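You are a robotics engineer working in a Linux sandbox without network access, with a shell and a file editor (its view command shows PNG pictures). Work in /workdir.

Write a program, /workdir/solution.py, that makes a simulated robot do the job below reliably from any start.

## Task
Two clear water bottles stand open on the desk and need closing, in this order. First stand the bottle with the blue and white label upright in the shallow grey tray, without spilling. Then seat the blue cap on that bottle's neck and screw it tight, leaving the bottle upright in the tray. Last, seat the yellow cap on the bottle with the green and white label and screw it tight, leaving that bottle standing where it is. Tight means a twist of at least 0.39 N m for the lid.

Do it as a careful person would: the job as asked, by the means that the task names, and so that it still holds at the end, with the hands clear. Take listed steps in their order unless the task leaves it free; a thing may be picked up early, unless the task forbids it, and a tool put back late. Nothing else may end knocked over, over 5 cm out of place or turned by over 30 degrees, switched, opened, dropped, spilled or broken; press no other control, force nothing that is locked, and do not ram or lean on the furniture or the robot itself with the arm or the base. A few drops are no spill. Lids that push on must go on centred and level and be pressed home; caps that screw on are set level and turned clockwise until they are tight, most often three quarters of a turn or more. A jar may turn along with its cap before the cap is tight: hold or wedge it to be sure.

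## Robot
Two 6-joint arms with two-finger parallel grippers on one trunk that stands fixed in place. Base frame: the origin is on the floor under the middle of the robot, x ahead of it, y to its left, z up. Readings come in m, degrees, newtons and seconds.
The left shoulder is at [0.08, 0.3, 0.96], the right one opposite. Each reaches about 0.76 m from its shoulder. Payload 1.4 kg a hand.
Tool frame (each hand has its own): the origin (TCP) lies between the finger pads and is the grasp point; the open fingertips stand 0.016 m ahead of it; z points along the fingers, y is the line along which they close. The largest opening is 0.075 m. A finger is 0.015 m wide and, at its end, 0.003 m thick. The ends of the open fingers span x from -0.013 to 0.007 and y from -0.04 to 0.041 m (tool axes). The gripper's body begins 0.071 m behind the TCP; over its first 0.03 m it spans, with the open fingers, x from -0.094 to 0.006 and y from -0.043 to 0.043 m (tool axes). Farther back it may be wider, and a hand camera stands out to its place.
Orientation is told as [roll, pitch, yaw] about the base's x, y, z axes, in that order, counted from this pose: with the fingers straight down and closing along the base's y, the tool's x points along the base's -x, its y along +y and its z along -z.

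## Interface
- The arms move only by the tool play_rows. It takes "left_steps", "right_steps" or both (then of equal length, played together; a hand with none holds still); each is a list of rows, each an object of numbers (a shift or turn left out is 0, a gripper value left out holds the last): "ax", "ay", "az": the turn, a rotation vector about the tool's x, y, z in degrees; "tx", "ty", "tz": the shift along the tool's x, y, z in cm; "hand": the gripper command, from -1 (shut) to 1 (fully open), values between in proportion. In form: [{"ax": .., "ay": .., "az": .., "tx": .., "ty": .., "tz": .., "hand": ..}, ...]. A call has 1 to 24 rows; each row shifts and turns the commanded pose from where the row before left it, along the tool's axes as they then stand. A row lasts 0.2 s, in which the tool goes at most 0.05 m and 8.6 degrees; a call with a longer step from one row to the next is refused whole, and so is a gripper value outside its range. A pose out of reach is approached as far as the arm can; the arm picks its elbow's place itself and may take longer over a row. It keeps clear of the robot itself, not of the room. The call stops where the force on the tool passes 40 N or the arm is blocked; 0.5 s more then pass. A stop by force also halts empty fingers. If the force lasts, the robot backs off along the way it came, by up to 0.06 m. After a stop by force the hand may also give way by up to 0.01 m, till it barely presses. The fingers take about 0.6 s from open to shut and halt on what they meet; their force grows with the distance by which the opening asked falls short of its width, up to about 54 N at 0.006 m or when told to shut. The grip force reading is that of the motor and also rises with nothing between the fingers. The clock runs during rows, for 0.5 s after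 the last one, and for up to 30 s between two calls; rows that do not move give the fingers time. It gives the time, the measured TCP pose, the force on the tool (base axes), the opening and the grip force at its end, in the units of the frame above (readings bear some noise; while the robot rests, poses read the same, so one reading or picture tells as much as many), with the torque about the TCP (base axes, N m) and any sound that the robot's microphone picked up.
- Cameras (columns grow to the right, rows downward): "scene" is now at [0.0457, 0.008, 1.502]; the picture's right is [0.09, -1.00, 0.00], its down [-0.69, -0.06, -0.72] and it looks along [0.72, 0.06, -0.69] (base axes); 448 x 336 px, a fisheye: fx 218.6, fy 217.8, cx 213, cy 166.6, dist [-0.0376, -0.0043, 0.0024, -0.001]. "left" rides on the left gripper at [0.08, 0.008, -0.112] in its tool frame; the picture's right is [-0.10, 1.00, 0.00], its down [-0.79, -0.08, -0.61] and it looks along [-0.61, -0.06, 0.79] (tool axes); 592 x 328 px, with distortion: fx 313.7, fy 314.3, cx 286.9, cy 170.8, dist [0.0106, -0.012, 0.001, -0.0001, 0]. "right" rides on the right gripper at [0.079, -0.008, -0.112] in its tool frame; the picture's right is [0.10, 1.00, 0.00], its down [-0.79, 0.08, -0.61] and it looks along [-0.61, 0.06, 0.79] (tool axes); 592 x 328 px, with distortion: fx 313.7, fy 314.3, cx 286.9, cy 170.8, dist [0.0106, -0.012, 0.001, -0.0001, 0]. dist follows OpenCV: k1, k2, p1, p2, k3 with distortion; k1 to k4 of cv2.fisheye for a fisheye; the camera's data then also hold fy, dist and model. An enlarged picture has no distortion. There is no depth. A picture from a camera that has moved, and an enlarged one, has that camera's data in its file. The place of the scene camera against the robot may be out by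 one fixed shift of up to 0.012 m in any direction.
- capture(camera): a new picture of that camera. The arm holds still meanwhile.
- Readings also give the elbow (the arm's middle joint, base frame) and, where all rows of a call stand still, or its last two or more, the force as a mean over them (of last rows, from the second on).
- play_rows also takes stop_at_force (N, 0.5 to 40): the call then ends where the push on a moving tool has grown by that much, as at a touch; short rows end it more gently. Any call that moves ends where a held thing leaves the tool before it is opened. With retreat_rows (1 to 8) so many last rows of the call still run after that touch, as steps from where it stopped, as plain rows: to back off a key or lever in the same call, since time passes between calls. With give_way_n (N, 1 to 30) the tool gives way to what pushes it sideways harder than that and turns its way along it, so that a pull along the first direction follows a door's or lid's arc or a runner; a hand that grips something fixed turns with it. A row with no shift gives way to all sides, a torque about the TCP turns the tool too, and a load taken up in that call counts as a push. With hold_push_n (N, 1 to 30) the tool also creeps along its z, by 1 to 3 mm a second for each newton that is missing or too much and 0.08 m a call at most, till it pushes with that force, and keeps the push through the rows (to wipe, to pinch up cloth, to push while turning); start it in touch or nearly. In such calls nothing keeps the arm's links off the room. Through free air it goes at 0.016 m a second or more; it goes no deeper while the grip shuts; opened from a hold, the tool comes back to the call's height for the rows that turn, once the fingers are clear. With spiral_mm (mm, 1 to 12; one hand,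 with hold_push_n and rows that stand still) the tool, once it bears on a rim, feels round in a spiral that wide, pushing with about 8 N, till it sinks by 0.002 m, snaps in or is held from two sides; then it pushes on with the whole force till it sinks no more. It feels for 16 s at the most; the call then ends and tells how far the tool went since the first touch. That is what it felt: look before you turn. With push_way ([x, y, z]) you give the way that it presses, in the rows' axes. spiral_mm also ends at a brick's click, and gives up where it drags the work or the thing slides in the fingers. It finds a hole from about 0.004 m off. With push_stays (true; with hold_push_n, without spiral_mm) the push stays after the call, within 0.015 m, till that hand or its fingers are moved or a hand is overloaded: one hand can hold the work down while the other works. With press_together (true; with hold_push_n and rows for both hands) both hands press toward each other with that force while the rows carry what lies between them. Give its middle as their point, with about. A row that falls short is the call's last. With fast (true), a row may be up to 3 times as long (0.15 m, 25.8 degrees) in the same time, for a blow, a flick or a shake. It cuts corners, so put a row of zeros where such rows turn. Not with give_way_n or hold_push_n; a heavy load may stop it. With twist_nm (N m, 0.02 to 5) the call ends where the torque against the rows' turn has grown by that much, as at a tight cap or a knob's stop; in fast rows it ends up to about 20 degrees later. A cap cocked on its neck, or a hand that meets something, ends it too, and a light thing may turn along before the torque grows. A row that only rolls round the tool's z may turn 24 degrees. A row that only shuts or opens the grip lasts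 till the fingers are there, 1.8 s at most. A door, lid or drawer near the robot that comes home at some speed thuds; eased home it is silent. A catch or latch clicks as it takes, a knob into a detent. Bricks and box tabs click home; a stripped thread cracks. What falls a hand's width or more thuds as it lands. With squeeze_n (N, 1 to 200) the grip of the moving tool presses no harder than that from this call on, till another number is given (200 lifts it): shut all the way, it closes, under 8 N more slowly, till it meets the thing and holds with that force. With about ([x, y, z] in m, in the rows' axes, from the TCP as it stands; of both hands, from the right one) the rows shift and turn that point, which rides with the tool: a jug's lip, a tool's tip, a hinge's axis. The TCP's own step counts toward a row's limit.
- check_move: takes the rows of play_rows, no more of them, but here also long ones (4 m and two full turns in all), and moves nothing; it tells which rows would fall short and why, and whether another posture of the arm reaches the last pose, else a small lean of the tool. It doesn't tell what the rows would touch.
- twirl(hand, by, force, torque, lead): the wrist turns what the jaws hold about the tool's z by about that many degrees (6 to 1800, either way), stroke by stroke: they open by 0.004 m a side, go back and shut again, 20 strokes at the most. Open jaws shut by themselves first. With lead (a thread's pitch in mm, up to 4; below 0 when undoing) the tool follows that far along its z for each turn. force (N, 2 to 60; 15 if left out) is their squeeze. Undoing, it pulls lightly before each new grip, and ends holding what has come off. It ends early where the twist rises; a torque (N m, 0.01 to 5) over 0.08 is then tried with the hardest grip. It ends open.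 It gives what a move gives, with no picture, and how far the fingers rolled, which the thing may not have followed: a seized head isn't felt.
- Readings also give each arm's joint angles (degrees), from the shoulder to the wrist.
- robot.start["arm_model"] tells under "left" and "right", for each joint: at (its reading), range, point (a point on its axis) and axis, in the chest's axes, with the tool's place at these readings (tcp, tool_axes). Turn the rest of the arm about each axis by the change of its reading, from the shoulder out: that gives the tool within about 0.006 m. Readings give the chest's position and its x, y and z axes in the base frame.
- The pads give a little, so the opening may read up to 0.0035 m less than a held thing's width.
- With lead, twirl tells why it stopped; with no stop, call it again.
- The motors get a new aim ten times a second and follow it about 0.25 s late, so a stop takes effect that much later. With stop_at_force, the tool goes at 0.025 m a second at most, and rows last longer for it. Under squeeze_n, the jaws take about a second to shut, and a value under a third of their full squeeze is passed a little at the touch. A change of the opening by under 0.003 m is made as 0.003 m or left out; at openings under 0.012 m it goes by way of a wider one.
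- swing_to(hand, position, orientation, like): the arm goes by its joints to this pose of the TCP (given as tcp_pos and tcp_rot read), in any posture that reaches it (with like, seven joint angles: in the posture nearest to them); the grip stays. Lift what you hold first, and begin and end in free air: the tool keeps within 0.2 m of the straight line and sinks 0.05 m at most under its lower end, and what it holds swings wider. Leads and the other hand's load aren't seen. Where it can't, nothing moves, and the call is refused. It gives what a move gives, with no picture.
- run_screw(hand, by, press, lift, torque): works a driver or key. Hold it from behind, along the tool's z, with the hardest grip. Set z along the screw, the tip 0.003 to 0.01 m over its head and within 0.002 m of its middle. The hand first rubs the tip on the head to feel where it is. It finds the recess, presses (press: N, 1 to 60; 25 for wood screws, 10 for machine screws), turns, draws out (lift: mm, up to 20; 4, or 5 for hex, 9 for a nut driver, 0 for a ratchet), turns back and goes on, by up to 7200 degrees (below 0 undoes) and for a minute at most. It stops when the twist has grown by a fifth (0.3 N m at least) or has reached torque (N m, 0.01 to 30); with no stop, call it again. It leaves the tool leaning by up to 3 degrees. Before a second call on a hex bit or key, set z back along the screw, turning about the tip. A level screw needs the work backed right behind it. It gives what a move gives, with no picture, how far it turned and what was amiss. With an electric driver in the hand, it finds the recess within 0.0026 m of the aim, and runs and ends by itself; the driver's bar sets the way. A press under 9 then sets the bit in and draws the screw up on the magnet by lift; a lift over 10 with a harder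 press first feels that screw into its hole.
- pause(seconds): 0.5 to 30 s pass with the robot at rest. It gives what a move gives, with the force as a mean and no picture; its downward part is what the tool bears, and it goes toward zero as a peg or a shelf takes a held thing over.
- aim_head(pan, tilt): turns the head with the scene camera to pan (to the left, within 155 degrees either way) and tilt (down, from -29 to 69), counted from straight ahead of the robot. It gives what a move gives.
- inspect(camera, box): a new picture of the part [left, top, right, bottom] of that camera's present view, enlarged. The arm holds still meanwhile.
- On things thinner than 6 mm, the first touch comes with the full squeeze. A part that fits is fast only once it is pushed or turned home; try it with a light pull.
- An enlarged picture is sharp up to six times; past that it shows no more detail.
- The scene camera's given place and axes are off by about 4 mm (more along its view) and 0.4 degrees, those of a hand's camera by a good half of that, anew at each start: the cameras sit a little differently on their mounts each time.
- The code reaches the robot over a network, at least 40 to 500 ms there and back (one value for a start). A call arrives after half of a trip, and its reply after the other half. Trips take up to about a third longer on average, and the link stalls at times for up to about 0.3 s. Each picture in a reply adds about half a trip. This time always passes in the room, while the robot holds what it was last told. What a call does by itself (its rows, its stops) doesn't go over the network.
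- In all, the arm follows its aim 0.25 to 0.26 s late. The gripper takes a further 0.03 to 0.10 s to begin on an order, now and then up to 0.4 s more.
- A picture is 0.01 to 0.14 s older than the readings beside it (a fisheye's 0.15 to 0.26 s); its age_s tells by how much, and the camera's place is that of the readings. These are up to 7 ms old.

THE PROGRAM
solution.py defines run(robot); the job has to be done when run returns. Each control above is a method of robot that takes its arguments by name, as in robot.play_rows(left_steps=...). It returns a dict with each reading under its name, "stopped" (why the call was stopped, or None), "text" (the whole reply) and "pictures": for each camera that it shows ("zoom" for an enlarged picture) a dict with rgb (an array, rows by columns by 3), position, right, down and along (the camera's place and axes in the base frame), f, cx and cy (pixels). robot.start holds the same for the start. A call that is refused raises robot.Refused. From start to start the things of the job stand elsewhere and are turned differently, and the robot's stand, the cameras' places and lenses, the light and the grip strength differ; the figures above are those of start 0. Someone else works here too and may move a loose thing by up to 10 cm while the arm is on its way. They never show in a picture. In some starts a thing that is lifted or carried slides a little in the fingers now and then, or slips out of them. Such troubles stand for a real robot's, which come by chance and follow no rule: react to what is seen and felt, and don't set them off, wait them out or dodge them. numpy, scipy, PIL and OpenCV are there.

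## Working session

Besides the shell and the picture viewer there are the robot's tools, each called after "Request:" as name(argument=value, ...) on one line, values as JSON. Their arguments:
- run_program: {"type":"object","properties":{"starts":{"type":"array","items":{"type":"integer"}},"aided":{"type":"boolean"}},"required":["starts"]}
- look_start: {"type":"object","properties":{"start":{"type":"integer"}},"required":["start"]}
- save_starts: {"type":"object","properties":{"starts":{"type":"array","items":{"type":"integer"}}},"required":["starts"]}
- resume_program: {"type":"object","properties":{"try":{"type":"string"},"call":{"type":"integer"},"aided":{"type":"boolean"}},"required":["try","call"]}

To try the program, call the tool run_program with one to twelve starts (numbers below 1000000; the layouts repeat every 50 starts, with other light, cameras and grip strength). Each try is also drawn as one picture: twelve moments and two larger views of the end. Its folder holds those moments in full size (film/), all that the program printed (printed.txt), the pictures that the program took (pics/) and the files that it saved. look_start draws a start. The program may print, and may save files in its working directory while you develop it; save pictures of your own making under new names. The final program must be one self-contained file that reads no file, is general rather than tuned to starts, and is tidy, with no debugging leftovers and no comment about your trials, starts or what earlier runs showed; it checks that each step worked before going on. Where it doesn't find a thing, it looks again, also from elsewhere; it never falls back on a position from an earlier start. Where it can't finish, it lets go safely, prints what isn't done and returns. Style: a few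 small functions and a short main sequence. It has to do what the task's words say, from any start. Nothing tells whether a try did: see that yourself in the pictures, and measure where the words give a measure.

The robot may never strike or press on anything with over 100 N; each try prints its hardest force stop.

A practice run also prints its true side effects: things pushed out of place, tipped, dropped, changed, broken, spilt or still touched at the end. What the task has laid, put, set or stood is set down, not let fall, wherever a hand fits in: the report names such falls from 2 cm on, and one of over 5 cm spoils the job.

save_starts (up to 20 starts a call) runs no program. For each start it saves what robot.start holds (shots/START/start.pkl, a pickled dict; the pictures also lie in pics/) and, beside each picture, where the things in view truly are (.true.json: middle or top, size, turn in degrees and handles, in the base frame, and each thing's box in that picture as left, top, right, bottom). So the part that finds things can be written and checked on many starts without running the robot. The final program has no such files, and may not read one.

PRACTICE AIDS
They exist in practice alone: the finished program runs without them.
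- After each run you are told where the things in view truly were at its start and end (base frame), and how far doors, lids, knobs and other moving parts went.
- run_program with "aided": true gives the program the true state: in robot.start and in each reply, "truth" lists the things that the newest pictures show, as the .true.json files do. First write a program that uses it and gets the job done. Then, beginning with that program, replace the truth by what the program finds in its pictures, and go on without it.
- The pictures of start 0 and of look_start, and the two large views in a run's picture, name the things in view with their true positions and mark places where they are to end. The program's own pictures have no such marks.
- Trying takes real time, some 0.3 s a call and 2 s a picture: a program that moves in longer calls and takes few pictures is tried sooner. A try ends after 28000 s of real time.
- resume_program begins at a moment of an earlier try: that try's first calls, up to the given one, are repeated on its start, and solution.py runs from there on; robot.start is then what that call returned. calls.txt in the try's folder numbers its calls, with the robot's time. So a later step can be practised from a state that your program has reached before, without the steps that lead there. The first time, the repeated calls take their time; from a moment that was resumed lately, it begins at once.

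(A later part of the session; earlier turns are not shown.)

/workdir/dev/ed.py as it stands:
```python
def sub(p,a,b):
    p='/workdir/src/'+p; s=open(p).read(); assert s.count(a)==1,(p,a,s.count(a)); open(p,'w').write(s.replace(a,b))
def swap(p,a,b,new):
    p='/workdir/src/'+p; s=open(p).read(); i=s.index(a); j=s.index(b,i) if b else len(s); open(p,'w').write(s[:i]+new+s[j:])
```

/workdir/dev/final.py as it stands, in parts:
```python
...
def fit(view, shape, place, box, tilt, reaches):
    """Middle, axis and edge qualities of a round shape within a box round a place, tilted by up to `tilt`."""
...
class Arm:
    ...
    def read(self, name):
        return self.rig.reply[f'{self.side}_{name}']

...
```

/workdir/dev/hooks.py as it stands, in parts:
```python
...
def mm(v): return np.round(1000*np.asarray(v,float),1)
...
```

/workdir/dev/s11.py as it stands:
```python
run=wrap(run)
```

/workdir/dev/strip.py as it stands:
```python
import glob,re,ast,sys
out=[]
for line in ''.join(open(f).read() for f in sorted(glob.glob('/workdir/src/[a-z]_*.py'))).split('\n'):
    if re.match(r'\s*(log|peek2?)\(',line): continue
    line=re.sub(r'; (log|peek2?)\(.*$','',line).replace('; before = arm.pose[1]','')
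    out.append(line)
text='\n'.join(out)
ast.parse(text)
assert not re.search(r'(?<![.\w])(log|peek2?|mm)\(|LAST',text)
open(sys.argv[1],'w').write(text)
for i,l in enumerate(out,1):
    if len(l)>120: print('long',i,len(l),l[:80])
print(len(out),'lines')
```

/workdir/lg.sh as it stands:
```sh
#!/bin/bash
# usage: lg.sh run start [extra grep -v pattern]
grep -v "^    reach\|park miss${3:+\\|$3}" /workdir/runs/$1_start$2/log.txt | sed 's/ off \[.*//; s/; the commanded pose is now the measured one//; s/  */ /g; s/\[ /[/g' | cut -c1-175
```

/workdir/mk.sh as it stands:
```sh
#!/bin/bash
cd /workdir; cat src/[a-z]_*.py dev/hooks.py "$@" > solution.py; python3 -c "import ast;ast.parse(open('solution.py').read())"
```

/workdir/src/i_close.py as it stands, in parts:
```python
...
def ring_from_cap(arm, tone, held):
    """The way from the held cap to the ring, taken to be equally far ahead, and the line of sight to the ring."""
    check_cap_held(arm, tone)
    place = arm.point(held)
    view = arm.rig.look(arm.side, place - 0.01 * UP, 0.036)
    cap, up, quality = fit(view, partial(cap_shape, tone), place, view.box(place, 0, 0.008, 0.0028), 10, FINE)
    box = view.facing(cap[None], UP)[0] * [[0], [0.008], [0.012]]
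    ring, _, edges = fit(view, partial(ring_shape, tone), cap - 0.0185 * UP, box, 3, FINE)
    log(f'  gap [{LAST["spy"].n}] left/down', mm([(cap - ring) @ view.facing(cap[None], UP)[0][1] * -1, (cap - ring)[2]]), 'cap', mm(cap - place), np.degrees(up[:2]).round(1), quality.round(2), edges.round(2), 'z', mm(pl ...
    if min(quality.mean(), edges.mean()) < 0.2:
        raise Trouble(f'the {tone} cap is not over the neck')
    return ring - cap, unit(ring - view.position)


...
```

```bash
cd /workdir; python3 - <<'E'
exec(open('/workdir/dev/ed.py').read())
sub('i_close.py',"cap, up, quality = fit(","cap, _, quality = fit(")
sub('i_close.py',"mm(cap - place), np.degrees(up[:2]).round(1), quality","mm(cap - place), np.zeros(2), quality")
E
./mk.sh dev/s11.py; python3 dev/strip.py dev/final.py
```

```text
1161 lines
```

Request:
run_program(starts=[100,101,102,104,106,109,110,115,117,168,123,124], aided=false)

```text
start 100: the program ran to its end; ended at 322 s after 240 calls; force stops 0; side effects: none; picture: runs/041_start100/film.png
truly, at the start (base frame, m): water bottle middle [0.607, 0.088, 0.866], turned -7.0 degrees; grey battery tray top [0.53, -0.16, 0.763], turned 0.0 degrees; water bottle middle [0.53, 0.276, 0.866], turned -46.0 degrees; grey battery tray middle [0.53, -0.16, 0.766], turned 0.0 degrees; lid middle [0.63, -0.24, 0.766], turned -90.0 degrees; green practice board middle [0.745, -0.085, 0.774], turned -90.0 degrees; steel board holder middle [0.745, -0.085, 0.767], turned -90.0 degrees; soldering iron middle [0.811, -0.205, 0.799], turned -90.0 degrees; soldering iron rest middle [0.81, -0.19, 0.783], turned -90.0 degrees; top desk drawer middle [0.635, -0.569, 0.618], slid to 0.0 (shut 0.0, open 0.36)
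truly, at the end (base frame, m): water bottle middle [0.534, -0.173, 0.87], turned -29.0 degrees; grey battery tray top [0.53, -0.169, 0.763], turned -1.0 degrees; water bottle middle [0.53, 0.276, 0.866], turned -46.0 degrees; lid middle [0.534, -0.173, 0.974], turned -23.0 degrees; grey battery tray middle [0.53, -0.169, 0.766], turned -1.0 degrees; lid middle [0.63, 0.23, 0.766], turned -90.0 degrees
truly, parts that move: top desk drawer slides from 0 (shut) to 360 (open) mm: 0 at the start, 0 to 0 on the way, 0 at the end; test button slides from 0 (shut) to 2 (open) mm: -0 at the start, -0 to -0 on the way, -0 at the end; yellow bell button slides from 0 (shut) to 2 (open) mm: -0 at the start, -0 to -0 on the way, -0 at the end; yellow propeller turns from 0 (shut) to 360 (open) degrees: -0 at the start, -0 to -0 on the way, -0 at the end; servo dial turns from 0 (shut) to 180 (open) degrees: 0 at the start, 0 to 0 on the way, 0 at the end; motor switch slides from 0 (shut) to 12 (open) mm: 0 at the start, 0 to 0 on the way, 0 at the end; servo arm turns from 0 (shut) to 180 (open) degrees: 0 at the start, 0 to 0 on the way, 0 at the end; second bay contact spring slides from 0 (shut) to 2 (open) mm: -0 at the start, -0 to -0 on the way, -0 at the end
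trouble: there is no room to take the yellow cap
trouble: there is no room to take the yellow cap
trouble: there is no room to take the yellow cap
trouble: there is no room to take the yellow cap
trouble: there is no room to take the yellow cap
trouble: there is no room to take the yellow cap
trouble: there is no room to take the yellow cap
not done: close the green bottle

start 101: the program ran to its end; ended at 458 s after 307 calls; force stops 0; side effects: none; picture: runs/041_start101/film.png
truly, at the start (base frame, m): water bottle middle [0.494, -0.066, 0.866], turned 19.0 degrees; grey battery tray top [0.43, -0.16, 0.763], turned 0.0 degrees; water bottle middle [0.398, 0.071, 0.866], turned 153.0 degrees; lid middle [0.53, -0.24, 0.766], turned -90.0 degrees; lid middle [0.53, 0.23, 0.766], turned -90.0 degrees; grey battery tray middle [0.43, -0.16, 0.766], turned 0.0 degrees; soldering iron middle [0.711, -0.205, 0.799], turned -90.0 degrees; green practice board middle [0.645, -0.085, 0.774], turned -90.0 degrees; steel board holder middle [0.645, -0.085, 0.767], turned -90.0 degrees; transistor bag middle [0.657, 0.5, 0.765]; soldering iron rest middle [0.71, -0.19, 0.783], turned -90.0 degrees; test button middle [0.676, 0.088, 0.78], slid to -0.0 (shut 0.0, open 0.002); yellow battery tester middle [0.695, 0.105, 0.774], turned -94.0 degrees; experiment board middle [0.75, 0.31, 0.78], turned -87.0 degrees; top desk drawer middle [0.535, -0.569, 0.618], slid to 0.0 (shut 0.0, open 0.36); kitchen scale tare button middle [0.674, -0.575, 0.779], slid to -0.0 (shut 0.0, open 0.002)
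truly, at the end (base frame, m): water bottle middle [0.441, -0.165, 0.87], turned 4.0 degrees; grey battery tray top [0.433, -0.16, 0.763], turned 0.0 degrees; water bottle middle [0.393, 0.076, 0.866], turned 156.0 degrees; lid middle [0.441, -0.165, 0.974], turned -61.0 degrees; lid middle [0.393, 0.076, 0.97], turned -3.0 degrees; grey battery tray middle [0.433, -0.16, 0.766], turned 0.0 degrees
truly, parts that move: test button slides from 0 (shut) to 2 (open) mm: -0 at the start, -0 to -0 on the way, -0 at the end; top desk drawer slides from 0 (shut) to 360 (open) mm: 0 at the start, 0 to 0 on the way, 0 at the end; kitchen scale tare button slides from 0 (shut) to 2 (open) mm: -0 at the start, -0 to -0 on the way, -0 at the end; second bay contact spring slides from 0 (shut) to 2 (open) mm: -0 at the start, -0 to -0 on the way, -0 at the end; first bay contact spring slides from 0 (shut) to 2 (open) mm: -0 at the start, -0 to -0 on the way, -0 at the end; yellow bell button slides from 0 (shut) to 2 (open) mm: -0 at the start, -0 to -0 on the way, -0 at the end; yellow propeller turns from 0 (shut) to 360 (open) degrees: -0 at the start, -0 to -0 on the way, -0 at the end; tester contact spring slides from 0 (shut) to 2 (open) mm: -0 at the start, -0 to -0 on the way, -0 at the end
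all done

start 102: the program ran to its end; ended at 455 s after 313 calls; force stops 0; side effects: none; picture: runs/041_start102/film.png
truly, at the start (base frame, m): water bottle middle [0.576, -0.053, 0.866], turned -98.0 degrees; grey battery tray top [0.48, -0.21, 0.763], turned 0.0 degrees; water bottle middle [0.523, 0.037, 0.866], turned 158.0 degrees; grey battery tray middle [0.48, -0.21, 0.766], turned 0.0 degrees; lid middle [0.58, -0.29, 0.766], turned -90.0 degrees; lid middle [0.58, 0.18, 0.766], turned -90.0 degrees; green practice board middle [0.695, -0.135, 0.774], turned -90.0 degrees; steel board holder middle [0.695, -0.135, 0.767], turned -90.0 degrees; soldering iron middle [0.761, -0.255, 0.799], turned -90.0 degrees; yellow bell button middle [0.752, 0.223, 0.779], slid to -0.0 (shut 0.0, open 0.002); soldering iron rest middle [0.76, -0.24, 0.783], turned -90.0 degrees; experiment board middle [0.8, 0.26, 0.78], turned -87.0 degrees; yellow battery tester middle [0.745, 0.055, 0.774], turned -94.0 degrees
truly, at the end (base frame, m): water bottle middle [0.481, -0.222, 0.87], turned -125.0 degrees; grey battery tray top [0.481, -0.22, 0.763], turned -1.0 degrees; water bottle middle [0.521, 0.043, 0.866], turned 161.0 degrees; lid middle [0.481, -0.222, 0.974], turned -16.0 degrees; grey battery tray middle [0.481, -0.22, 0.766], turned -1.0 degrees; lid middle [0.521, 0.043, 0.97], turned 7.0 degrees
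truly, parts that move: yellow bell button slides from 0 (shut) to 2 (open) mm: -0 at the start, -0 to -0 on the way, -0 at the end; yellow propeller turns from 0 (shut) to 360 (open) degrees: -0 at the start, -0 to -0 on the way, -0 at the end; servo dial turns from 0 (shut) to 180 (open) degrees: 0 at the start, 0 to 0 on the way, 0 at the end; top desk drawer slides from 0 (shut) to 360 (open) mm: 0 at the start, 0 to 0 on the way, 0 at the end; kitchen scale tare button slides from 0 (shut) to 2 (open) mm: -0 at the start, -0 to -0 on the way, -0 at the end; test button slides from 0 (shut) to 2 (open) mm: -0 at the start, -0 to -0 on the way, -0 at the end; second bay contact spring slides from 0 (shut) to 2 (open) mm: -0 at the start, -0 to -0 on the way, -0 at the end; first bay contact spring slides from 0 (shut) to 2 (open) mm: -0 at the start, -0 to -0 on the way, -0 at the end
all done

start 104: the program ran to its end; ended at 494 s after 329 calls; force stops 0; side effects: none; picture: runs/041_start104/film.png
truly, at the start (base frame, m): water bottle middle [0.633, 0.148, 0.866], turned 75.0 degrees; grey battery tray top [0.48, -0.11, 0.763], turned 0.0 degrees; water bottle middle [0.505, 0.327, 0.866], turned -41.0 degrees; grey battery tray middle [0.48, -0.11, 0.766], turned 0.0 degrees; lid middle [0.58, -0.19, 0.766], turned -90.0 degrees; lid middle [0.58, 0.28, 0.766], turned -90.0 degrees; soldering iron middle [0.761, -0.155, 0.799], turned -90.0 degrees; top desk drawer middle [0.585, -0.519, 0.618], slid to 0.0 (shut 0.0, open 0.36); empty white reel middle [0.635, -0.595, 0.772], turned -70.0 degrees; green practice board middle [0.695, -0.035, 0.774], turned -90.0 degrees; soldering iron rest middle [0.76, -0.14, 0.783],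 turned -90.0 degrees; steel board holder middle [0.695, -0.035, 0.767], turned -90.0 degrees
truly, at the end (base frame, m): water bottle middle [0.49, -0.122, 0.87], turned -48.0 degrees; grey battery tray top [0.481, -0.117, 0.763], turned -2.0 degrees; water bottle middle [0.5, 0.326, 0.866], turned -35.0 degrees; lid middle [0.5, 0.326, 0.97], turned -124.0 degrees; lid middle [0.49, -0.122, 0.974], turned -18.0 degrees; grey battery tray middle [0.481, -0.117, 0.766], turned -2.0 degrees
truly, parts that move: top desk drawer slides from 0 (shut) to 360 (open) mm: 0 at the start, 0 to 0 on the way, 0 at the end; test button slides from 0 (shut) to 2 (open) mm: -0 at the start, -0 to -0 on the way, -0 at the end; first bay contact spring slides from 0 (shut) to 2 (open) mm: -0 at the start, -0 to -0 on the way, -0 at the end; second bay contact spring slides from 0 (shut) to 2 (open) mm: -0 at the start, -0 to -0 on the way, -0 at the end; servo dial turns from 0 (shut) to 180 (open) degrees: 0 at the start, 0 to 0 on the way, 0 at the end; yellow bell button slides from 0 (shut) to 2 (open) mm: -0 at the start, -0 to -0 on the way, -0 at the end; yellow propeller turns from 0 (shut) to 360 (open) degrees: -0 at the start, -0 to -0 on the way, -0 at the end; spray head slides from 0 (shut) to 5 (open) mm: -0 at the start, -0 to -0 on the way, -0 at the end
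all done

start 106: the program ran to its end; ended at 607 s after 377 calls; force stops 0; side effects: none; picture: runs/041_start106/film.png
truly, at the start (base frame, m): water bottle middle [0.442, -0.001, 0.866], turned 105.0 degrees; grey battery tray top [0.38, -0.21, 0.763], turned 0.0 degrees; water bottle middle [0.393, 0.115, 0.866], turned -27.0 degrees; lid middle [0.48, -0.29, 0.766], turned -90.0 degrees; grey battery tray middle [0.38, -0.21, 0.766], turned 0.0 degrees; lid middle [0.48, 0.18, 0.766], turned -90.0 degrees; motor switch middle [0.643, 0.319, 0.782], slid to 0.0 (shut 0.0, open 0.012); board power switch middle [0.641, 0.357, 0.782], slid to 0.0 (shut 0.0, open 0.012); soldering iron middle [0.661, -0.255, 0.799], turned -90.0 degrees; servo dial middle [0.652, 0.27, 0.79], turned to 0.0 degrees (shut 0.0, open 180.0); green practice board middle [0.595, -0.135, 0.774], turned -90.0 degrees; steel board holder middle [0.595, -0.135, 0.767], turned -90.0 degrees; yellow bell button middle [0.652, 0.223, 0.779], slid to -0.0 (shut 0.0, open 0.002); soldering iron rest middle [0.66, -0.24, 0.783], turned -90.0 degrees; experiment board middle [0.7, 0.26, 0.78], turned -87.0 degrees; test button middle [0.626, 0.038, 0.78], slid to -0.0 (shut 0.0, open 0.002)
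truly, at the end (base frame, m): water bottle middle [0.384, -0.219, 0.87], turned 72.0 degrees; water bottle middle [0.39, 0.128, 0.866], turned -24.0 degrees; lid middle [0.384, -0.219, 0.974], turned -68.0 degrees; lid middle [0.39, 0.128, 0.97], turned 102.0 degrees; grey battery tray middle [0.382, -0.215, 0.766], turned -1.0 degrees; soldering iron middle [0.661, -0.255, 0.799], turned -90.0 degrees; transistor bag middle [0.607, 0.45, 0.765]; board power switch middle [0.641, 0.357, 0.782], slid to 0.0 (shut 0.0, open 0.012); motor switch middle [0.643, 0.319, 0.782], slid to 0.0 (shut 0.0, open 0.012); green practice board middle [0.595, -0.135, 0.774], turned -90.0 degrees
truly, parts that move: motor switch slides from 0 (shut) to 12 (open) mm: 0 at the start, 0 to 0 on the way, 0 at the end; board power switch slides from 0 (shut) to 12 (open) mm: 0 at the start, 0 to 0 on the way, 0 at the end; servo dial turns from 0 (shut) to 180 (open) degrees: 0 at the start, 0 to 0 on the way, 0 at the end; yellow bell button slides from 0 (shut) to 2 (open) mm: -0 at the start, -0 to -0 on the way, -0 at the end; test button slides from 0 (shut) to 2 (open) mm: -0 at the start, -0 to -0 on the way, -0 at the end; kitchen scale tare button slides from 0 (shut) to 2 (open) mm: -0 at the start, -0 to -0 on the way, -0 at the end; top desk drawer slides from 0 (shut) to 360 (open) mm: 0 at the start, 0 to 0 on the way, 0 at the end; yellow propeller turns from 0 (shut) to 360 (open) degrees: -0 at the start, -0 to -0 on the way, -0 at the end
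all done

start 109: the program ran to its end; ended at 505 s after 322 calls; force stops 0; side effects: none; picture: runs/041_start109/film.png
truly, at the start (base frame, m): water bottle middle [0.552, 0.018, 0.866], turned -92.0 degrees; grey battery tray top [0.38, -0.16, 0.763], turned 0.0 degrees; water bottle middle [0.414, 0.086, 0.866], turned 80.0 degrees; lid middle [0.48, -0.24, 0.766], turned -90.0 degrees; lid middle [0.48, 0.23, 0.766], turned -90.0 degrees; grey battery tray middle [0.38, -0.16, 0.766], turned 0.0 degrees; servo dial middle [0.652, 0.32, 0.79], turned to 0.0 degrees (shut 0.0, open 180.0); motor switch middle [0.643, 0.369, 0.782], slid to 0.0 (shut 0.0, open 0.012); yellow bell button middle [0.652, 0.273, 0.779], slid to -0.0 (shut 0.0, open 0.002); soldering iron middle [0.661, -0.205, 0.799], turned -90.0 degrees; soldering iron rest middle [0.66, -0.19, 0.783], turned -90.0 degrees; transistor bag middle [0.607, 0.5, 0.765]; green practice board middle [0.595, -0.085, 0.774], turned -90.0 degrees; steel board holder middle [0.595, -0.085, 0.767], turned -90.0 degrees; experiment board middle [0.7, 0.31, 0.78], turned -87.0 degrees; yellow battery tester middle [0.645, 0.105, 0.774], turned -94.0 degrees
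truly, at the end (base frame, m): water bottle middle [0.38, -0.165, 0.87], turned -105.0 degrees; water bottle middle [0.416, 0.089, 0.866], turned 77.0 degrees; lid middle [0.38, -0.165, 0.974], turned -68.0 degrees; lid middle [0.416, 0.089, 0.97], turned -3.0 degrees; grey battery tray middle [0.379, -0.161, 0.766], turned 0.0 degrees; motor switch middle [0.643, 0.369, 0.782], slid to 0.0 (shut 0.0, open 0.012); servo dial middle [0.652, 0.32, 0.79], turned to 0.0 degrees (shut 0.0, open 180.0); transistor bag middle [0.607, 0.5, 0.765]
truly, parts that move: servo dial turns from 0 (shut) to 180 (open) degrees: 0 at the start, 0 to 0 on the way, 0 at the end; motor switch slides from 0 (shut) to 12 (open) mm: 0 at the start, 0 to 0 on the way, 0 at the end; yellow bell button slides from 0 (shut) to 2 (open) mm: -0 at the start, -0 to -0 on the way, -0 at the end; kitchen scale tare button slides from 0 (shut) to 2 (open) mm: -0 at the start, -0 to -0 on the way, -0 at the end; top desk drawer slides from 0 (shut) to 360 (open) mm: 0 at the start, 0 to 0 on the way, 0 at the end; board power switch slides from 0 (shut) to 12 (open) mm: 0 at the start, 0 to 0 on the way, 0 at the end; yellow propeller turns from 0 (shut) to 360 (open) degrees: -0 at the start, -0 to -0 on the way, -0 at the end; test button slides from 0 (shut) to 2 (open) mm: -0 at the start, -0 to -0 on the way, -0 at the end
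trouble: the blue bottle slid in the fingers
all done

start 110: the program ran to its end; ended at 802 s after 430 calls; force stops 0; side effects: none; picture: runs/041_start110/film.png
truly, at the start (base frame, m): water bottle middle [0.528, 0.018, 0.866], turned -109.0 degrees; grey battery tray top [0.43, -0.11, 0.763], turned 0.0 degrees; water bottle middle [0.409, 0.076, 0.866], turned 144.0 degrees; lid middle [0.53, 0.28, 0.766], turned -90.0 degrees; lid middle [0.53, -0.19, 0.766], turned -90.0 degrees; grey battery tray middle [0.43, -0.11, 0.766], turned 0.0 degrees; test button middle [0.676, 0.138, 0.78], slid to -0.0 (shut 0.0, open 0.002); soldering iron middle [0.711, -0.155, 0.799], turned -90.0 degrees; yellow battery tester middle [0.695, 0.155, 0.774], turned -94.0 degrees; empty white reel middle [0.585, -0.595, 0.772], turned -70.0 degrees; soldering iron rest middle [0.71, -0.14, 0.783], turned -90.0 degrees; top desk drawer middle [0.535, -0.519, 0.618], slid to 0.0 (shut 0.0, open 0.36); experiment board middle [0.75, 0.36, 0.78], turned -87.0 degrees; transistor bag middle [0.657, 0.55, 0.765]; green practice board middle [0.645, -0.035, 0.774], turned -90.0 degrees; steel board holder middle [0.645, -0.035, 0.767], turned -90.0 degrees
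truly, at the end (base frame, m): water bottle middle [0.432, -0.113, 0.87], turned -126.0 degrees; water bottle middle [0.409, 0.076, 0.866], turned 144.0 degrees; lid middle [0.53, 0.28, 0.766], turned -90.0 degrees; grey battery tray middle [0.43, -0.11, 0.766], turned 0.0 degrees
truly, parts that move: test button slides from 0 (shut) to 2 (open) mm: -0 at the start, -0 to -0 on the way, -0 at the end; top desk drawer slides from 0 (shut) to 360 (open) mm: 0 at the start, 0 to 0 on the way, 0 at the end; yellow bell button slides from 0 (shut) to 2 (open) mm: -0 at the start, -0 to -0 on the way, -0 at the end; yellow propeller turns from 0 (shut) to 360 (open) degrees: -0 at the start, -0 to -0 on the way, -0 at the end; servo dial turns from 0 (shut) to 180 (open) degrees: 0 at the start, 0 to 0 on the way, 0 at the end; first bay contact spring slides from 0 (shut) to 2 (open) mm: -0 at the start, -0 to -0 on the way, -0 at the end; spray head slides from 0 (shut) to 5 (open) mm: -0 at the start, -0 to -0 on the way, -0 at the end; second bay contact spring slides from 0 (shut) to 2 (open) mm: -0 at the start, -0 to -0 on the way, -0 at the end
trouble: the blue bottle is not where it was
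trouble: the left arm fell short
trouble: the left arm fell short
trouble: the left arm fell short
trouble: the blue bottle is not where it was
trouble: the blue bottle is not where it was
trouble: the blue bottle is not where it was
trouble: the left arm fell short
trouble: the left arm fell short
trouble: the left arm fell short
trouble: the blue bottle is not where it was
trouble: the blue bottle is not where it was
trouble: the blue bottle is not where it was
not done: close the blue bottle; leave the blue bottle upright in the tray; close the green bottle

start 115: the program ran to its end; ended at 423 s after 278 calls; force stops 0; side effects: none; picture: runs/041_start115/film.png
truly, at the start (base frame, m): water bottle middle [0.553, 0.033, 0.866], turned -1.0 degrees; grey battery tray top [0.48, -0.11, 0.763], turned 0.0 degrees; water bottle middle [0.481, 0.178, 0.866], turned 164.0 degrees; lid middle [0.58, 0.28, 0.766], turned -90.0 degrees; grey battery tray middle [0.48, -0.11, 0.766], turned 0.0 degrees; lid middle [0.58, -0.19, 0.766], turned -90.0 degrees; test button middle [0.726, 0.138, 0.78], slid to -0.0 (shut 0.0, open 0.002); top desk drawer middle [0.585, -0.519, 0.618], slid to 0.0 (shut 0.0, open 0.36); soldering iron middle [0.761, -0.155, 0.799], turned -90.0 degrees; empty white reel middle [0.635, -0.595, 0.772], turned -70.0 degrees; yellow battery tester middle [0.745, 0.155, 0.774], turned -94.0 degrees; soldering iron rest middle [0.76, -0.14, 0.783], turned -90.0 degrees; transistor bag middle [0.707, 0.55, 0.765]; green practice board middle [0.695, -0.035, 0.774], turned -90.0 degrees; steel board holder middle [0.695, -0.035, 0.767], turned -90.0 degrees; experiment board middle [0.8, 0.36, 0.78], turned -87.0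 degrees
truly, at the end (base frame, m): water bottle middle [0.488, -0.117, 0.87], turned -18.0 degrees; grey battery tray top [0.481, -0.112, 0.763], turned 0.0 degrees; water bottle middle [0.48, 0.182, 0.866], turned 162.0 degrees; lid middle [0.48, 0.182, 0.97], turned 35.0 degrees; lid middle [0.488, -0.117, 0.974], turned -17.0 degrees; grey battery tray middle [0.481, -0.112, 0.766], turned 0.0 degrees
truly, parts that move: test button slides from 0 (shut) to 2 (open) mm: -0 at the start, -0 to -0 on the way, -0 at the end; top desk drawer slides from 0 (shut) to 360 (open) mm: 0 at the start, 0 to 0 on the way, 0 at the end; yellow bell button slides from 0 (shut) to 2 (open) mm: -0 at the start, -0 to -0 on the way, -0 at the end; yellow propeller turns from 0 (shut) to 360 (open) degrees: -0 at the start, -0 to -0 on the way, -0 at the end; servo dial turns from 0 (shut) to 180 (open) degrees: 0 at the start, 0 to 0 on the way, 0 at the end; second bay contact spring slides from 0 (shut) to 2 (open) mm: -0 at the start, -0 to -0 on the way, -0 at the end; first bay contact spring slides from 0 (shut) to 2 (open) mm: -0 at the start, -0 to -0 on the way, -0 at the end; tester contact spring slides from 0 (shut) to 2 (open) mm: -0 at the start, -0 to -0 on the way, -0 at the end
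all done

start 117: the program ran to its end; ended at 501 s after 296 calls; force stops 0; side effects: none; picture: runs/041_start117/film.png
truly, at the start (base frame, m): water bottle middle [0.54, 0.011, 0.866], turned -35.0 degrees; grey battery tray top [0.43, -0.16, 0.763], turned 0.0 degrees; water bottle middle [0.512, 0.148, 0.866], turned -45.0 degrees; lid middle [0.53, -0.24, 0.766], turned -90.0 degrees; grey battery tray middle [0.43, -0.16, 0.766], turned 0.0 degrees; lid middle [0.53, 0.23, 0.766], turned -90.0 degrees; yellow bell button middle [0.702, 0.273, 0.779], slid to -0.0 (shut 0.0, open 0.002); soldering iron middle [0.711, -0.205, 0.799], turned -90.0 degrees; green practice board middle [0.645, -0.085, 0.774], turned -90.0 degrees; steel board holder middle [0.645, -0.085, 0.767], turned -90.0 degrees; soldering iron rest middle [0.71, -0.19, 0.783], turned -90.0 degrees; test button middle [0.676, 0.088, 0.78], slid to -0.0 (shut 0.0, open 0.002); experiment board middle [0.75, 0.31, 0.78], turned -87.0 degrees; yellow battery tester middle [0.695, 0.105, 0.774], turned -94.0 degrees; top desk drawer middle [0.535, -0.569, 0.618], slid to 0.0 (shut 0.0, open 0.36); empty white reel middle [0.585, -0.645, 0.772], turned -70.0 degrees
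truly, at the end (base frame, m): water bottle middle [0.429, -0.171, 0.87], turned -54.0 degrees; water bottle middle [0.505, 0.156, 0.866], turned -36.0 degrees; lid middle [0.429, -0.171, 0.974], turned -68.0 degrees; lid middle [0.505, 0.156, 0.97], turned 103.0 degrees; grey battery tray middle [0.431, -0.167, 0.766], turned -1.0 degrees
truly, parts that move: yellow bell button slides from 0 (shut) to 2 (open) mm: -0 at the start, -0 to -0 on the way, -0 at the end; test button slides from 0 (shut) to 2 (open) mm: -0 at the start, -0 to -0 on the way, -0 at the end; top desk drawer slides from 0 (shut) to 360 (open) mm: 0 at the start, 0 to 0 on the way, 0 at the end; yellow propeller turns from 0 (shut) to 360 (open) degrees: -0 at the start, -0 to -0 on the way, -0 at the end; servo dial turns from 0 (shut) to 180 (open) degrees: 0 at the start, 0 to 0 on the way, 0 at the end; second bay contact spring slides from 0 (shut) to 2 (open) mm: -0 at the start, -0 to -0 on the way, -0 at the end; first bay contact spring slides from 0 (shut) to 2 (open) mm: -0 at the start, -0 to -0 on the way, -0 at the end; tester contact spring slides from 0 (shut) to 2 (open) mm: -0 at the start, -0 to -0 on the way, -0 at the end
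all done

start 168: the program ran to its end; ended at 515 s after 300 calls; force stops 0; side effects: none; picture: runs/041_start168/film.png
truly, at the start (base frame, m): water bottle middle [0.593, 0.069, 0.866], turned 55.0 degrees; grey battery tray top [0.43, -0.16, 0.763], turned 0.0 degrees; water bottle middle [0.409, 0.14, 0.866], turned 0.0 degrees; grey battery tray middle [0.43, -0.16, 0.766], turned 0.0 degrees; lid middle [0.53, -0.24, 0.766], turned -90.0 degrees; lid middle [0.53, 0.23, 0.766], turned -90.0 degrees; soldering iron middle [0.711, -0.205, 0.799], turned -90.0 degrees; green practice board middle [0.645, -0.085, 0.774], turned -90.0 degrees; steel board holder middle [0.645, -0.085, 0.767], turned -90.0 degrees; transistor bag middle [0.657, 0.5, 0.765]; soldering iron rest middle [0.71, -0.19, 0.783], turned -90.0 degrees; test button middle [0.676, 0.088, 0.78], slid to -0.0 (shut 0.0, open 0.002); yellow battery tester middle [0.695, 0.105, 0.774], turned -94.0 degrees; experiment board middle [0.75, 0.31, 0.78], turned -87.0 degrees; top desk drawer middle [0.535, -0.569, 0.618], slid to 0.0 (shut 0.0, open 0.36); kitchen scale tare button middle [0.674, -0.575, 0.779], slid to -0.0 (shut 0.0, open 0.002)
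truly, at the end (base frame, m): water bottle middle [0.423, -0.171, 0.87], turned 33.0 degrees; water bottle middle [0.405, 0.148, 0.866], turned 4.0 degrees; lid middle [0.423, -0.171, 0.974], turned -40.0 degrees; lid middle [0.405, 0.148, 0.97], turned 32.0 degrees; grey battery tray middle [0.429, -0.168, 0.766], turned -1.0 degrees
truly, parts that move: test button slides from 0 (shut) to 2 (open) mm: -0 at the start, -0 to -0 on the way, -0 at the end; top desk drawer slides from 0 (shut) to 360 (open) mm: 0 at the start, 0 to 0 on the way, 0 at the end; kitchen scale tare button slides from 0 (shut) to 2 (open) mm: -0 at the start, -0 to -0 on the way, -0 at the end; servo dial turns from 0 (shut) to 180 (open) degrees: 0 at the start, 0 to 0 on the way, 0 at the end; tester contact spring slides from 0 (shut) to 2 (open) mm: -0 at the start, -0 to -0 on the way, -0 at the end; yellow bell button slides from 0 (shut) to 2 (open) mm: -0 at the start, -0 to -0 on the way, -0 at the end; yellow propeller turns from 0 (shut) to 360 (open) degrees: -0 at the start, -0 to -0 on the way, -0 at the end; servo arm turns from 0 (shut) to 180 (open) degrees: 0 at the start, 0 to 0 on the way, 0 at the end
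all done

start 123: the program ran to its end; ended at 468 s after 282 calls; force stops 0; side effects: none; picture: runs/041_start123/film.png
truly, at the start (base frame, m): water bottle middle [0.477, 0.015, 0.866], turned 166.0 degrees; grey battery tray top [0.38, -0.11, 0.763], turned 0.0 degrees; water bottle middle [0.449, 0.147, 0.866], turned 46.0 degrees; lid middle [0.48, 0.28, 0.766], turned -90.0 degrees; lid middle [0.48, -0.19, 0.766], turned -90.0 degrees; grey battery tray middle [0.38, -0.11, 0.766], turned 0.0 degrees; yellow bell button middle [0.652, 0.323, 0.779], slid to -0.0 (shut 0.0, open 0.002); servo dial middle [0.652, 0.37, 0.79], turned to 0.0 degrees (shut 0.0, open 180.0); soldering iron middle [0.661, -0.155, 0.799], turned -90.0 degrees; yellow battery tester middle [0.645, 0.155, 0.774], turned -94.0 degrees; soldering iron rest middle [0.66, -0.14, 0.783], turned -90.0 degrees; experiment board middle [0.7, 0.36, 0.78], turned -87.0 degrees; empty white reel middle [0.535, -0.595, 0.772], turned -70.0 degrees; transistor bag middle [0.607, 0.55, 0.765]; green practice board middle [0.595, -0.035, 0.774], turned -90.0 degrees; steel board holder middle [0.595, -0.035, 0.767], turned -90.0 degrees
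truly, at the end (base frame, m): water bottle middle [0.388, -0.118, 0.87], turned 154.0 degrees; water bottle middle [0.446, 0.152, 0.866], turned 47.0 degrees; lid middle [0.446, 0.152, 0.97], turned 9.0 degrees; lid middle [0.388, -0.118, 0.974], turned -68.0 degrees; grey battery tray middle [0.384, -0.115, 0.766], turned -1.0 degrees; empty white reel middle [0.535, -0.595, 0.772], turned -70.0 degrees; servo dial middle [0.652, 0.37, 0.79], turned to 0.0 degrees (shut 0.0, open 180.0); yellow bell button middle [0.652, 0.323, 0.779], slid to -0.0 (shut 0.0, open 0.002); tester contact spring middle [0.621, 0.182, 0.785], slid to -0.0 (shut 0.0, open 0.002); kitchen scale tare button middle [0.624, -0.525, 0.779], slid to -0.0 (shut 0.0, open 0.002)
truly, parts that move: yellow bell button slides from 0 (shut) to 2 (open) mm: -0 at the start, -0 to -0 on the way, -0 at the end; servo dial turns from 0 (shut) to 180 (open) degrees: 0 at the start, 0 to 0 on the way, 0 at the end; top desk drawer slides from 0 (shut) to 360 (open) mm: 0 at the start, 0 to 0 on the way, 0 at the end; kitchen scale tare button slides from 0 (shut) to 2 (open) mm: -0 at the start, -0 to -0 on the way, -0 at the end; motor switch slides from 0 (shut) to 12 (open) mm: 0 at the start, 0 to 0 on the way, 0 at the end; board power switch slides from 0 (shut) to 12 (open) mm: 0 at the start, 0 to 0 on the way, 0 at the end; tester contact spring slides from 0 (shut) to 2 (open) mm: -0 at the start, -0 to -0 on the way, -0 at the end; second bay contact spring slides from 0 (shut) to 2 (open) mm: -0 at the start, -0 to -0 on the way, -0 at the end
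all done

start 124: the program ran to its end; ended at 475 s after 329 calls; force stops 0; side effects: none; picture: runs/041_start124/film.png
truly, at the start (base frame, m): water bottle middle [0.565, 0.019, 0.866], turned -64.0 degrees; grey battery tray top [0.43, -0.16, 0.763], turned 0.0 degrees; water bottle middle [0.401, 0.19, 0.866], turned 3.0 degrees; lid middle [0.53, -0.24, 0.766], turned -90.0 degrees; grey battery tray middle [0.43, -0.16, 0.766], turned 0.0 degrees; lid middle [0.53, 0.23, 0.766], turned -90.0 degrees; soldering iron middle [0.711, -0.205, 0.799], turned -90.0 degrees; green practice board middle [0.645, -0.085, 0.774], turned -90.0 degrees; steel board holder middle [0.645, -0.085, 0.767], turned -90.0 degrees; soldering iron rest middle [0.71, -0.19, 0.783], turned -90.0 degrees; transistor bag middle [0.657, 0.5, 0.765]; test button middle [0.676, 0.088, 0.78], slid to -0.0 (shut 0.0, open 0.002); experiment board middle [0.75, 0.31, 0.78], turned -87.0 degrees; yellow battery tester middle [0.695, 0.105, 0.774], turned -94.0 degrees; top desk drawer middle [0.535, -0.569, 0.618], slid to 0.0 (shut 0.0, open 0.36); kitchen scale tare button middle [0.674, -0.575, 0.779], slid to -0.0 (shut 0.0, open 0.002)
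truly, at the end (base frame, m): water bottle middle [0.434, -0.166, 0.87], turned -81.0 degrees; water bottle middle [0.398, 0.2, 0.866], turned 12.0 degrees; lid middle [0.398, 0.2, 0.97], turned 81.0 degrees; lid middle [0.434, -0.166, 0.974], turned -42.0 degrees; grey battery tray middle [0.434, -0.161, 0.766], turned 0.0 degrees
truly, parts that move: test button slides from 0 (shut) to 2 (open) mm: -0 at the start, -0 to -0 on the way, -0 at the end; top desk drawer slides from 0 (shut) to 360 (open) mm: 0 at the start, 0 to 0 on the way, 0 at the end; kitchen scale tare button slides from 0 (shut) to 2 (open) mm: -0 at the start, -0 to -0 on the way, -0 at the end; yellow propeller turns from 0 (shut) to 360 (open) degrees: -0 at the start, -0 to -0 on the way, -0 at the end; servo dial turns from 0 (shut) to 180 (open) degrees: 0 at the start, 0 to 0 on the way, 0 at the end; yellow bell button slides from 0 (shut) to 2 (open) mm: -0 at the start, -0 to -0 on the way, -0 at the end; servo arm turns from 0 (shut) to 180 (open) degrees: 0 at the start, 0 to 0 on the way, 0 at the end; second bay contact spring slides from 0 (shut) to 2 (open) mm: -0 at the start, -0 to -0 on the way, -0 at the end
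all done
```

```bash
cd /workdir && ls && wc -l src/*.py && cat src/h_cap.py
```

```text
dev
lay.py
lg.sh
m.png
m1.png
mk.sh
pics
runs
shots
sm.sh
solution.py
src
src_old1
src_old2
src_old3
src_old4
src_old5
src_old6
start0
   68 src/a_geom.py
  135 src/b_arm.py
  174 src/c_see.py
  179 src/d_move.py
   54 src/e_rig.py
   95 src/f_find.py
  162 src/g_bottle.py
   97 src/h_cap.py
  168 src/i_close.py
   48 src/j_main.py
 1180 total


# ---------------------------------------------------------------- handling a cap

LEAN = 35  # of the hand that screws
ABOVE = 0.06


def cap_pose(centre, heading, lean, back=0.0):
    """The pose with the fingertips on the desk round a cap, drawn back along the fingers."""
    axes = tool_axes(heading, lean)
    return centre + 0.011 * (UP - np.sin(np.radians(lean)) * level(heading)) - back * axes[:, 2], axes


def plan_pick(arm, centre, leans):
    """Merit, heading and lean of the roomiest way to take a cap."""
    obstacles, ahead = arm.rig.obstacles(arm.side), bearing(arm.side, centre)
    return max((merit(arm.side, [cap_pose(centre, ahead + off, lean, back) for back in (0, ABOVE / 2, ABOVE)],
                      NARROW, obstacles) - 1e-4 * abs(off), ahead + off, lean)
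               for lean in leans for off in range(-120, 121, 5))


def holds_cap(arm):
    return abs(arm.read('gripper_width') - 2 * CAP_R) < 0.003


def check_cap_held(arm, tone):
    if not holds_cap(arm):
        raise Trouble(f'the {tone} cap is not in the {arm.side} hand')


def come_to_cap(arm, tone, centre, heading, lean):
    """Brings the open fingers round a cap, guided by the hand's camera."""
    far, near = (cap_pose(centre, heading, lean, back) for back in (ABOVE, 0.025))
    arm.grip(NARROW)
    arm.home_in('cap', tone, centre, far, near, 0.8)
    arm.reach(cap_pose(centre + 0.005 * UP, heading, lean))


def take_cap(arm, tone, centre, plan):
    """Picks a cap off the desk; gives its middle in the tool frame."""
    score, heading, lean = plan
    log('pick plan', arm.side, round(score, 4), round(heading - bearing(arm.side, centre)), lean)
    if score < TIGHTEST:
        raise Trouble(f'there is no room to take the {tone} cap')
    come_to_cap(arm, tone, centre, heading, lean)
    grasp = cap_pose(centre, heading, lean)
    arm.land()
    log('  touch', mm(arm.pose[0] - grasp[0]), mm(arm.aim[0] - arm.pose[0]))
    seen, _ = arm.see('cap at hand', tone, centre, (0, 0.01, 0.01))
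    if np.linalg.norm((seen - centre + grasp[0] - arm.pose[0])[:2]) > 0.007:
        raise Trouble(f'the {arm.side} hand missed the {tone} cap')
    held = arm.in_hand(seen)
    arm.grip(0, squeeze_n=200)
    check_cap_held(arm, tone)
    arm.cap_from = tone, centre, lean
    arm.go(cap_pose(centre, heading, lean, ABOVE), 0.008)
    check_cap_held(arm, tone)
    return held


def put_cap(arm, tone, centre, lean):
    """Lays the cap that was taken with this lean down on the desk."""
    _, heading, _ = plan_pick(arm, centre, [lean])
    above = cap_pose(centre, heading, lean, ABOVE)
    arm.travel(arm.joints_at([above])[0])
    arm.reach(cap_pose(centre, heading, lean, 0.02), 0.002)
    arm.land()
    log('  put', mm(arm.pose[0] - cap_pose(centre, heading, lean)[0]))
    arm.grip(NARROW + 0.01)
    arm.cap_from, arm.rig.caps[tone] = None, centre
    arm.go(above)


def free_spots(rig):
    """Places for a cap on the strip of desk between the two bottles."""
    first, second = rig.feet.values()
    spots = [spot + [ahead, 0, CAP_H / 2] for spot in np.linspace(first, second, 11) for ahead in (0, 0.05)]
    return [spot for spot in spots if min(np.linalg.norm(spot - first), np.linalg.norm(spot - second)) > 0.09]


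def fetch_cap(driver, tone, views):
    """Takes a cap with the lean for screwing; where there is no room for that, it is first moved into the open."""
    rig = driver.rig
    centre = rig.caps.pop(tone) if tone in rig.caps else search(rig, views, f'{tone} cap', partial(find_cap, tone))
    direct = plan_pick(driver, centre, [LEAN])[0]
    if direct < 0.012:
        plan, side = max((plan_pick(arm, centre, range(-30, 41, 10)), arm.side) for arm in rig.arms.values())
        if plan[0] > direct + 0.005:
            arm, lean = rig.arms[side], plan[2]
            spot = max(free_spots(rig), default=centre,
                       key=lambda spot: plan_pick(arm, spot, [lean])[0] + plan_pick(driver, spot, [LEAN])[0])
            take_cap(arm, tone, centre, plan)
            put_cap(arm, tone, spot, lean)
            arm.park()
            centre = rig.caps.pop(tone)
    return take_cap(driver, tone, centre, plan_pick(driver, centre, [LEAN]))
```

```bash
cd /workdir && ./lg.sh 041 100 "stops so far" | tail -40 | cut -c1-260
```

```text
close plan 0.0429 0 20 (90, 0.13)
pick plan left -0.0052 50 35
TROUBLE there is no room to take the yellow cap
 find blue [534. -186. 849.5] [0.9 -0. ] [0.36 0.55 0.3 0.78 0.72]
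 find green [527.7 262.4 849.5] [0. 0.1] [0.28 0.46 0.34 0.62 0.35]
 find cap yellow [629.7 216.6 766.2] [0.63 0.72 0.58]
close plan 0.0429 0 20 (90, 0.13)
pick plan left -0.0051 50 35
TROUBLE there is no room to take the yellow cap
 find blue [534.1 -186. 849.5] [0.9 -0. ] [0.36 0.55 0.29 0.78 0.71]
 find green [527.7 262.4 849.5] [-0.1 0.1] [0.29 0.45 0.34 0.62 0.35]
 find cap yellow [629.6 216.7 766.2] [0.63 0.71 0.57]
close plan 0.0429 0 20 (90, 0.13)
pick plan left -0.0052 50 35
TROUBLE there is no room to take the yellow cap
 find blue [534.1 -186. 849.5] [0.8 -0. ] [0.35 0.55 0.3 0.77 0.71]
 find green [527.7 262.4 849.5] [-0.1 0. ] [0.28 0.46 0.33 0.62 0.36]
 find cap yellow [629.7 216.7 766.2] [0.63 0.72 0.57]
close plan 0.0429 0 20 (90, 0.13)
pick plan left -0.0051 50 35
TROUBLE there is no room to take the yellow cap
 find blue [534.1 -186. 849.5] [0.9 -0.1] [0.35 0.55 0.31 0.77 0.72]
 find green [527.7 262.5 849.5] [-0.1 0. ] [0.28 0.46 0.34 0.62 0.37]
 find cap yellow [629.7 216.6 766.2] [0.62 0.72 0.57]
close plan 0.0429 0 20 (90, 0.13)
pick plan left -0.0051 50 35
TROUBLE there is no room to take the yellow cap
 find blue [534. -186. 849.5] [0.9 -0.1] [0.35 0.55 0.31 0.77 0.74]
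 find green [527.6 262.3 849.5] [-0. 0.1] [0.28 0.45 0.34 0.61 0.35]
 find cap yellow [629.7 216.7 766.2] [0.62 0.72 0.57]
close plan 0.0429 0 20 (90, 0.13)
pick plan left -0.0052 50 35
TROUBLE there is no room to take the yellow cap
 find blue [534. -186. 849.5] [0.9 -0. ] [0.36 0.55 0.29 0.77 0.72]
 find green [527.7 262.4 849.5] [-0.1 0. ] [0.28 0.45 0.33 0.62 0.34]
 find cap yellow [629.7 216.7 766.2] [0.62 0.73 0.57]
close plan 0.0429 0 20 (90, 0.13)
pick plan left -0.0052 50 35
TROUBLE there is no room to take the yellow cap
end clock 273.4 calls 240
```

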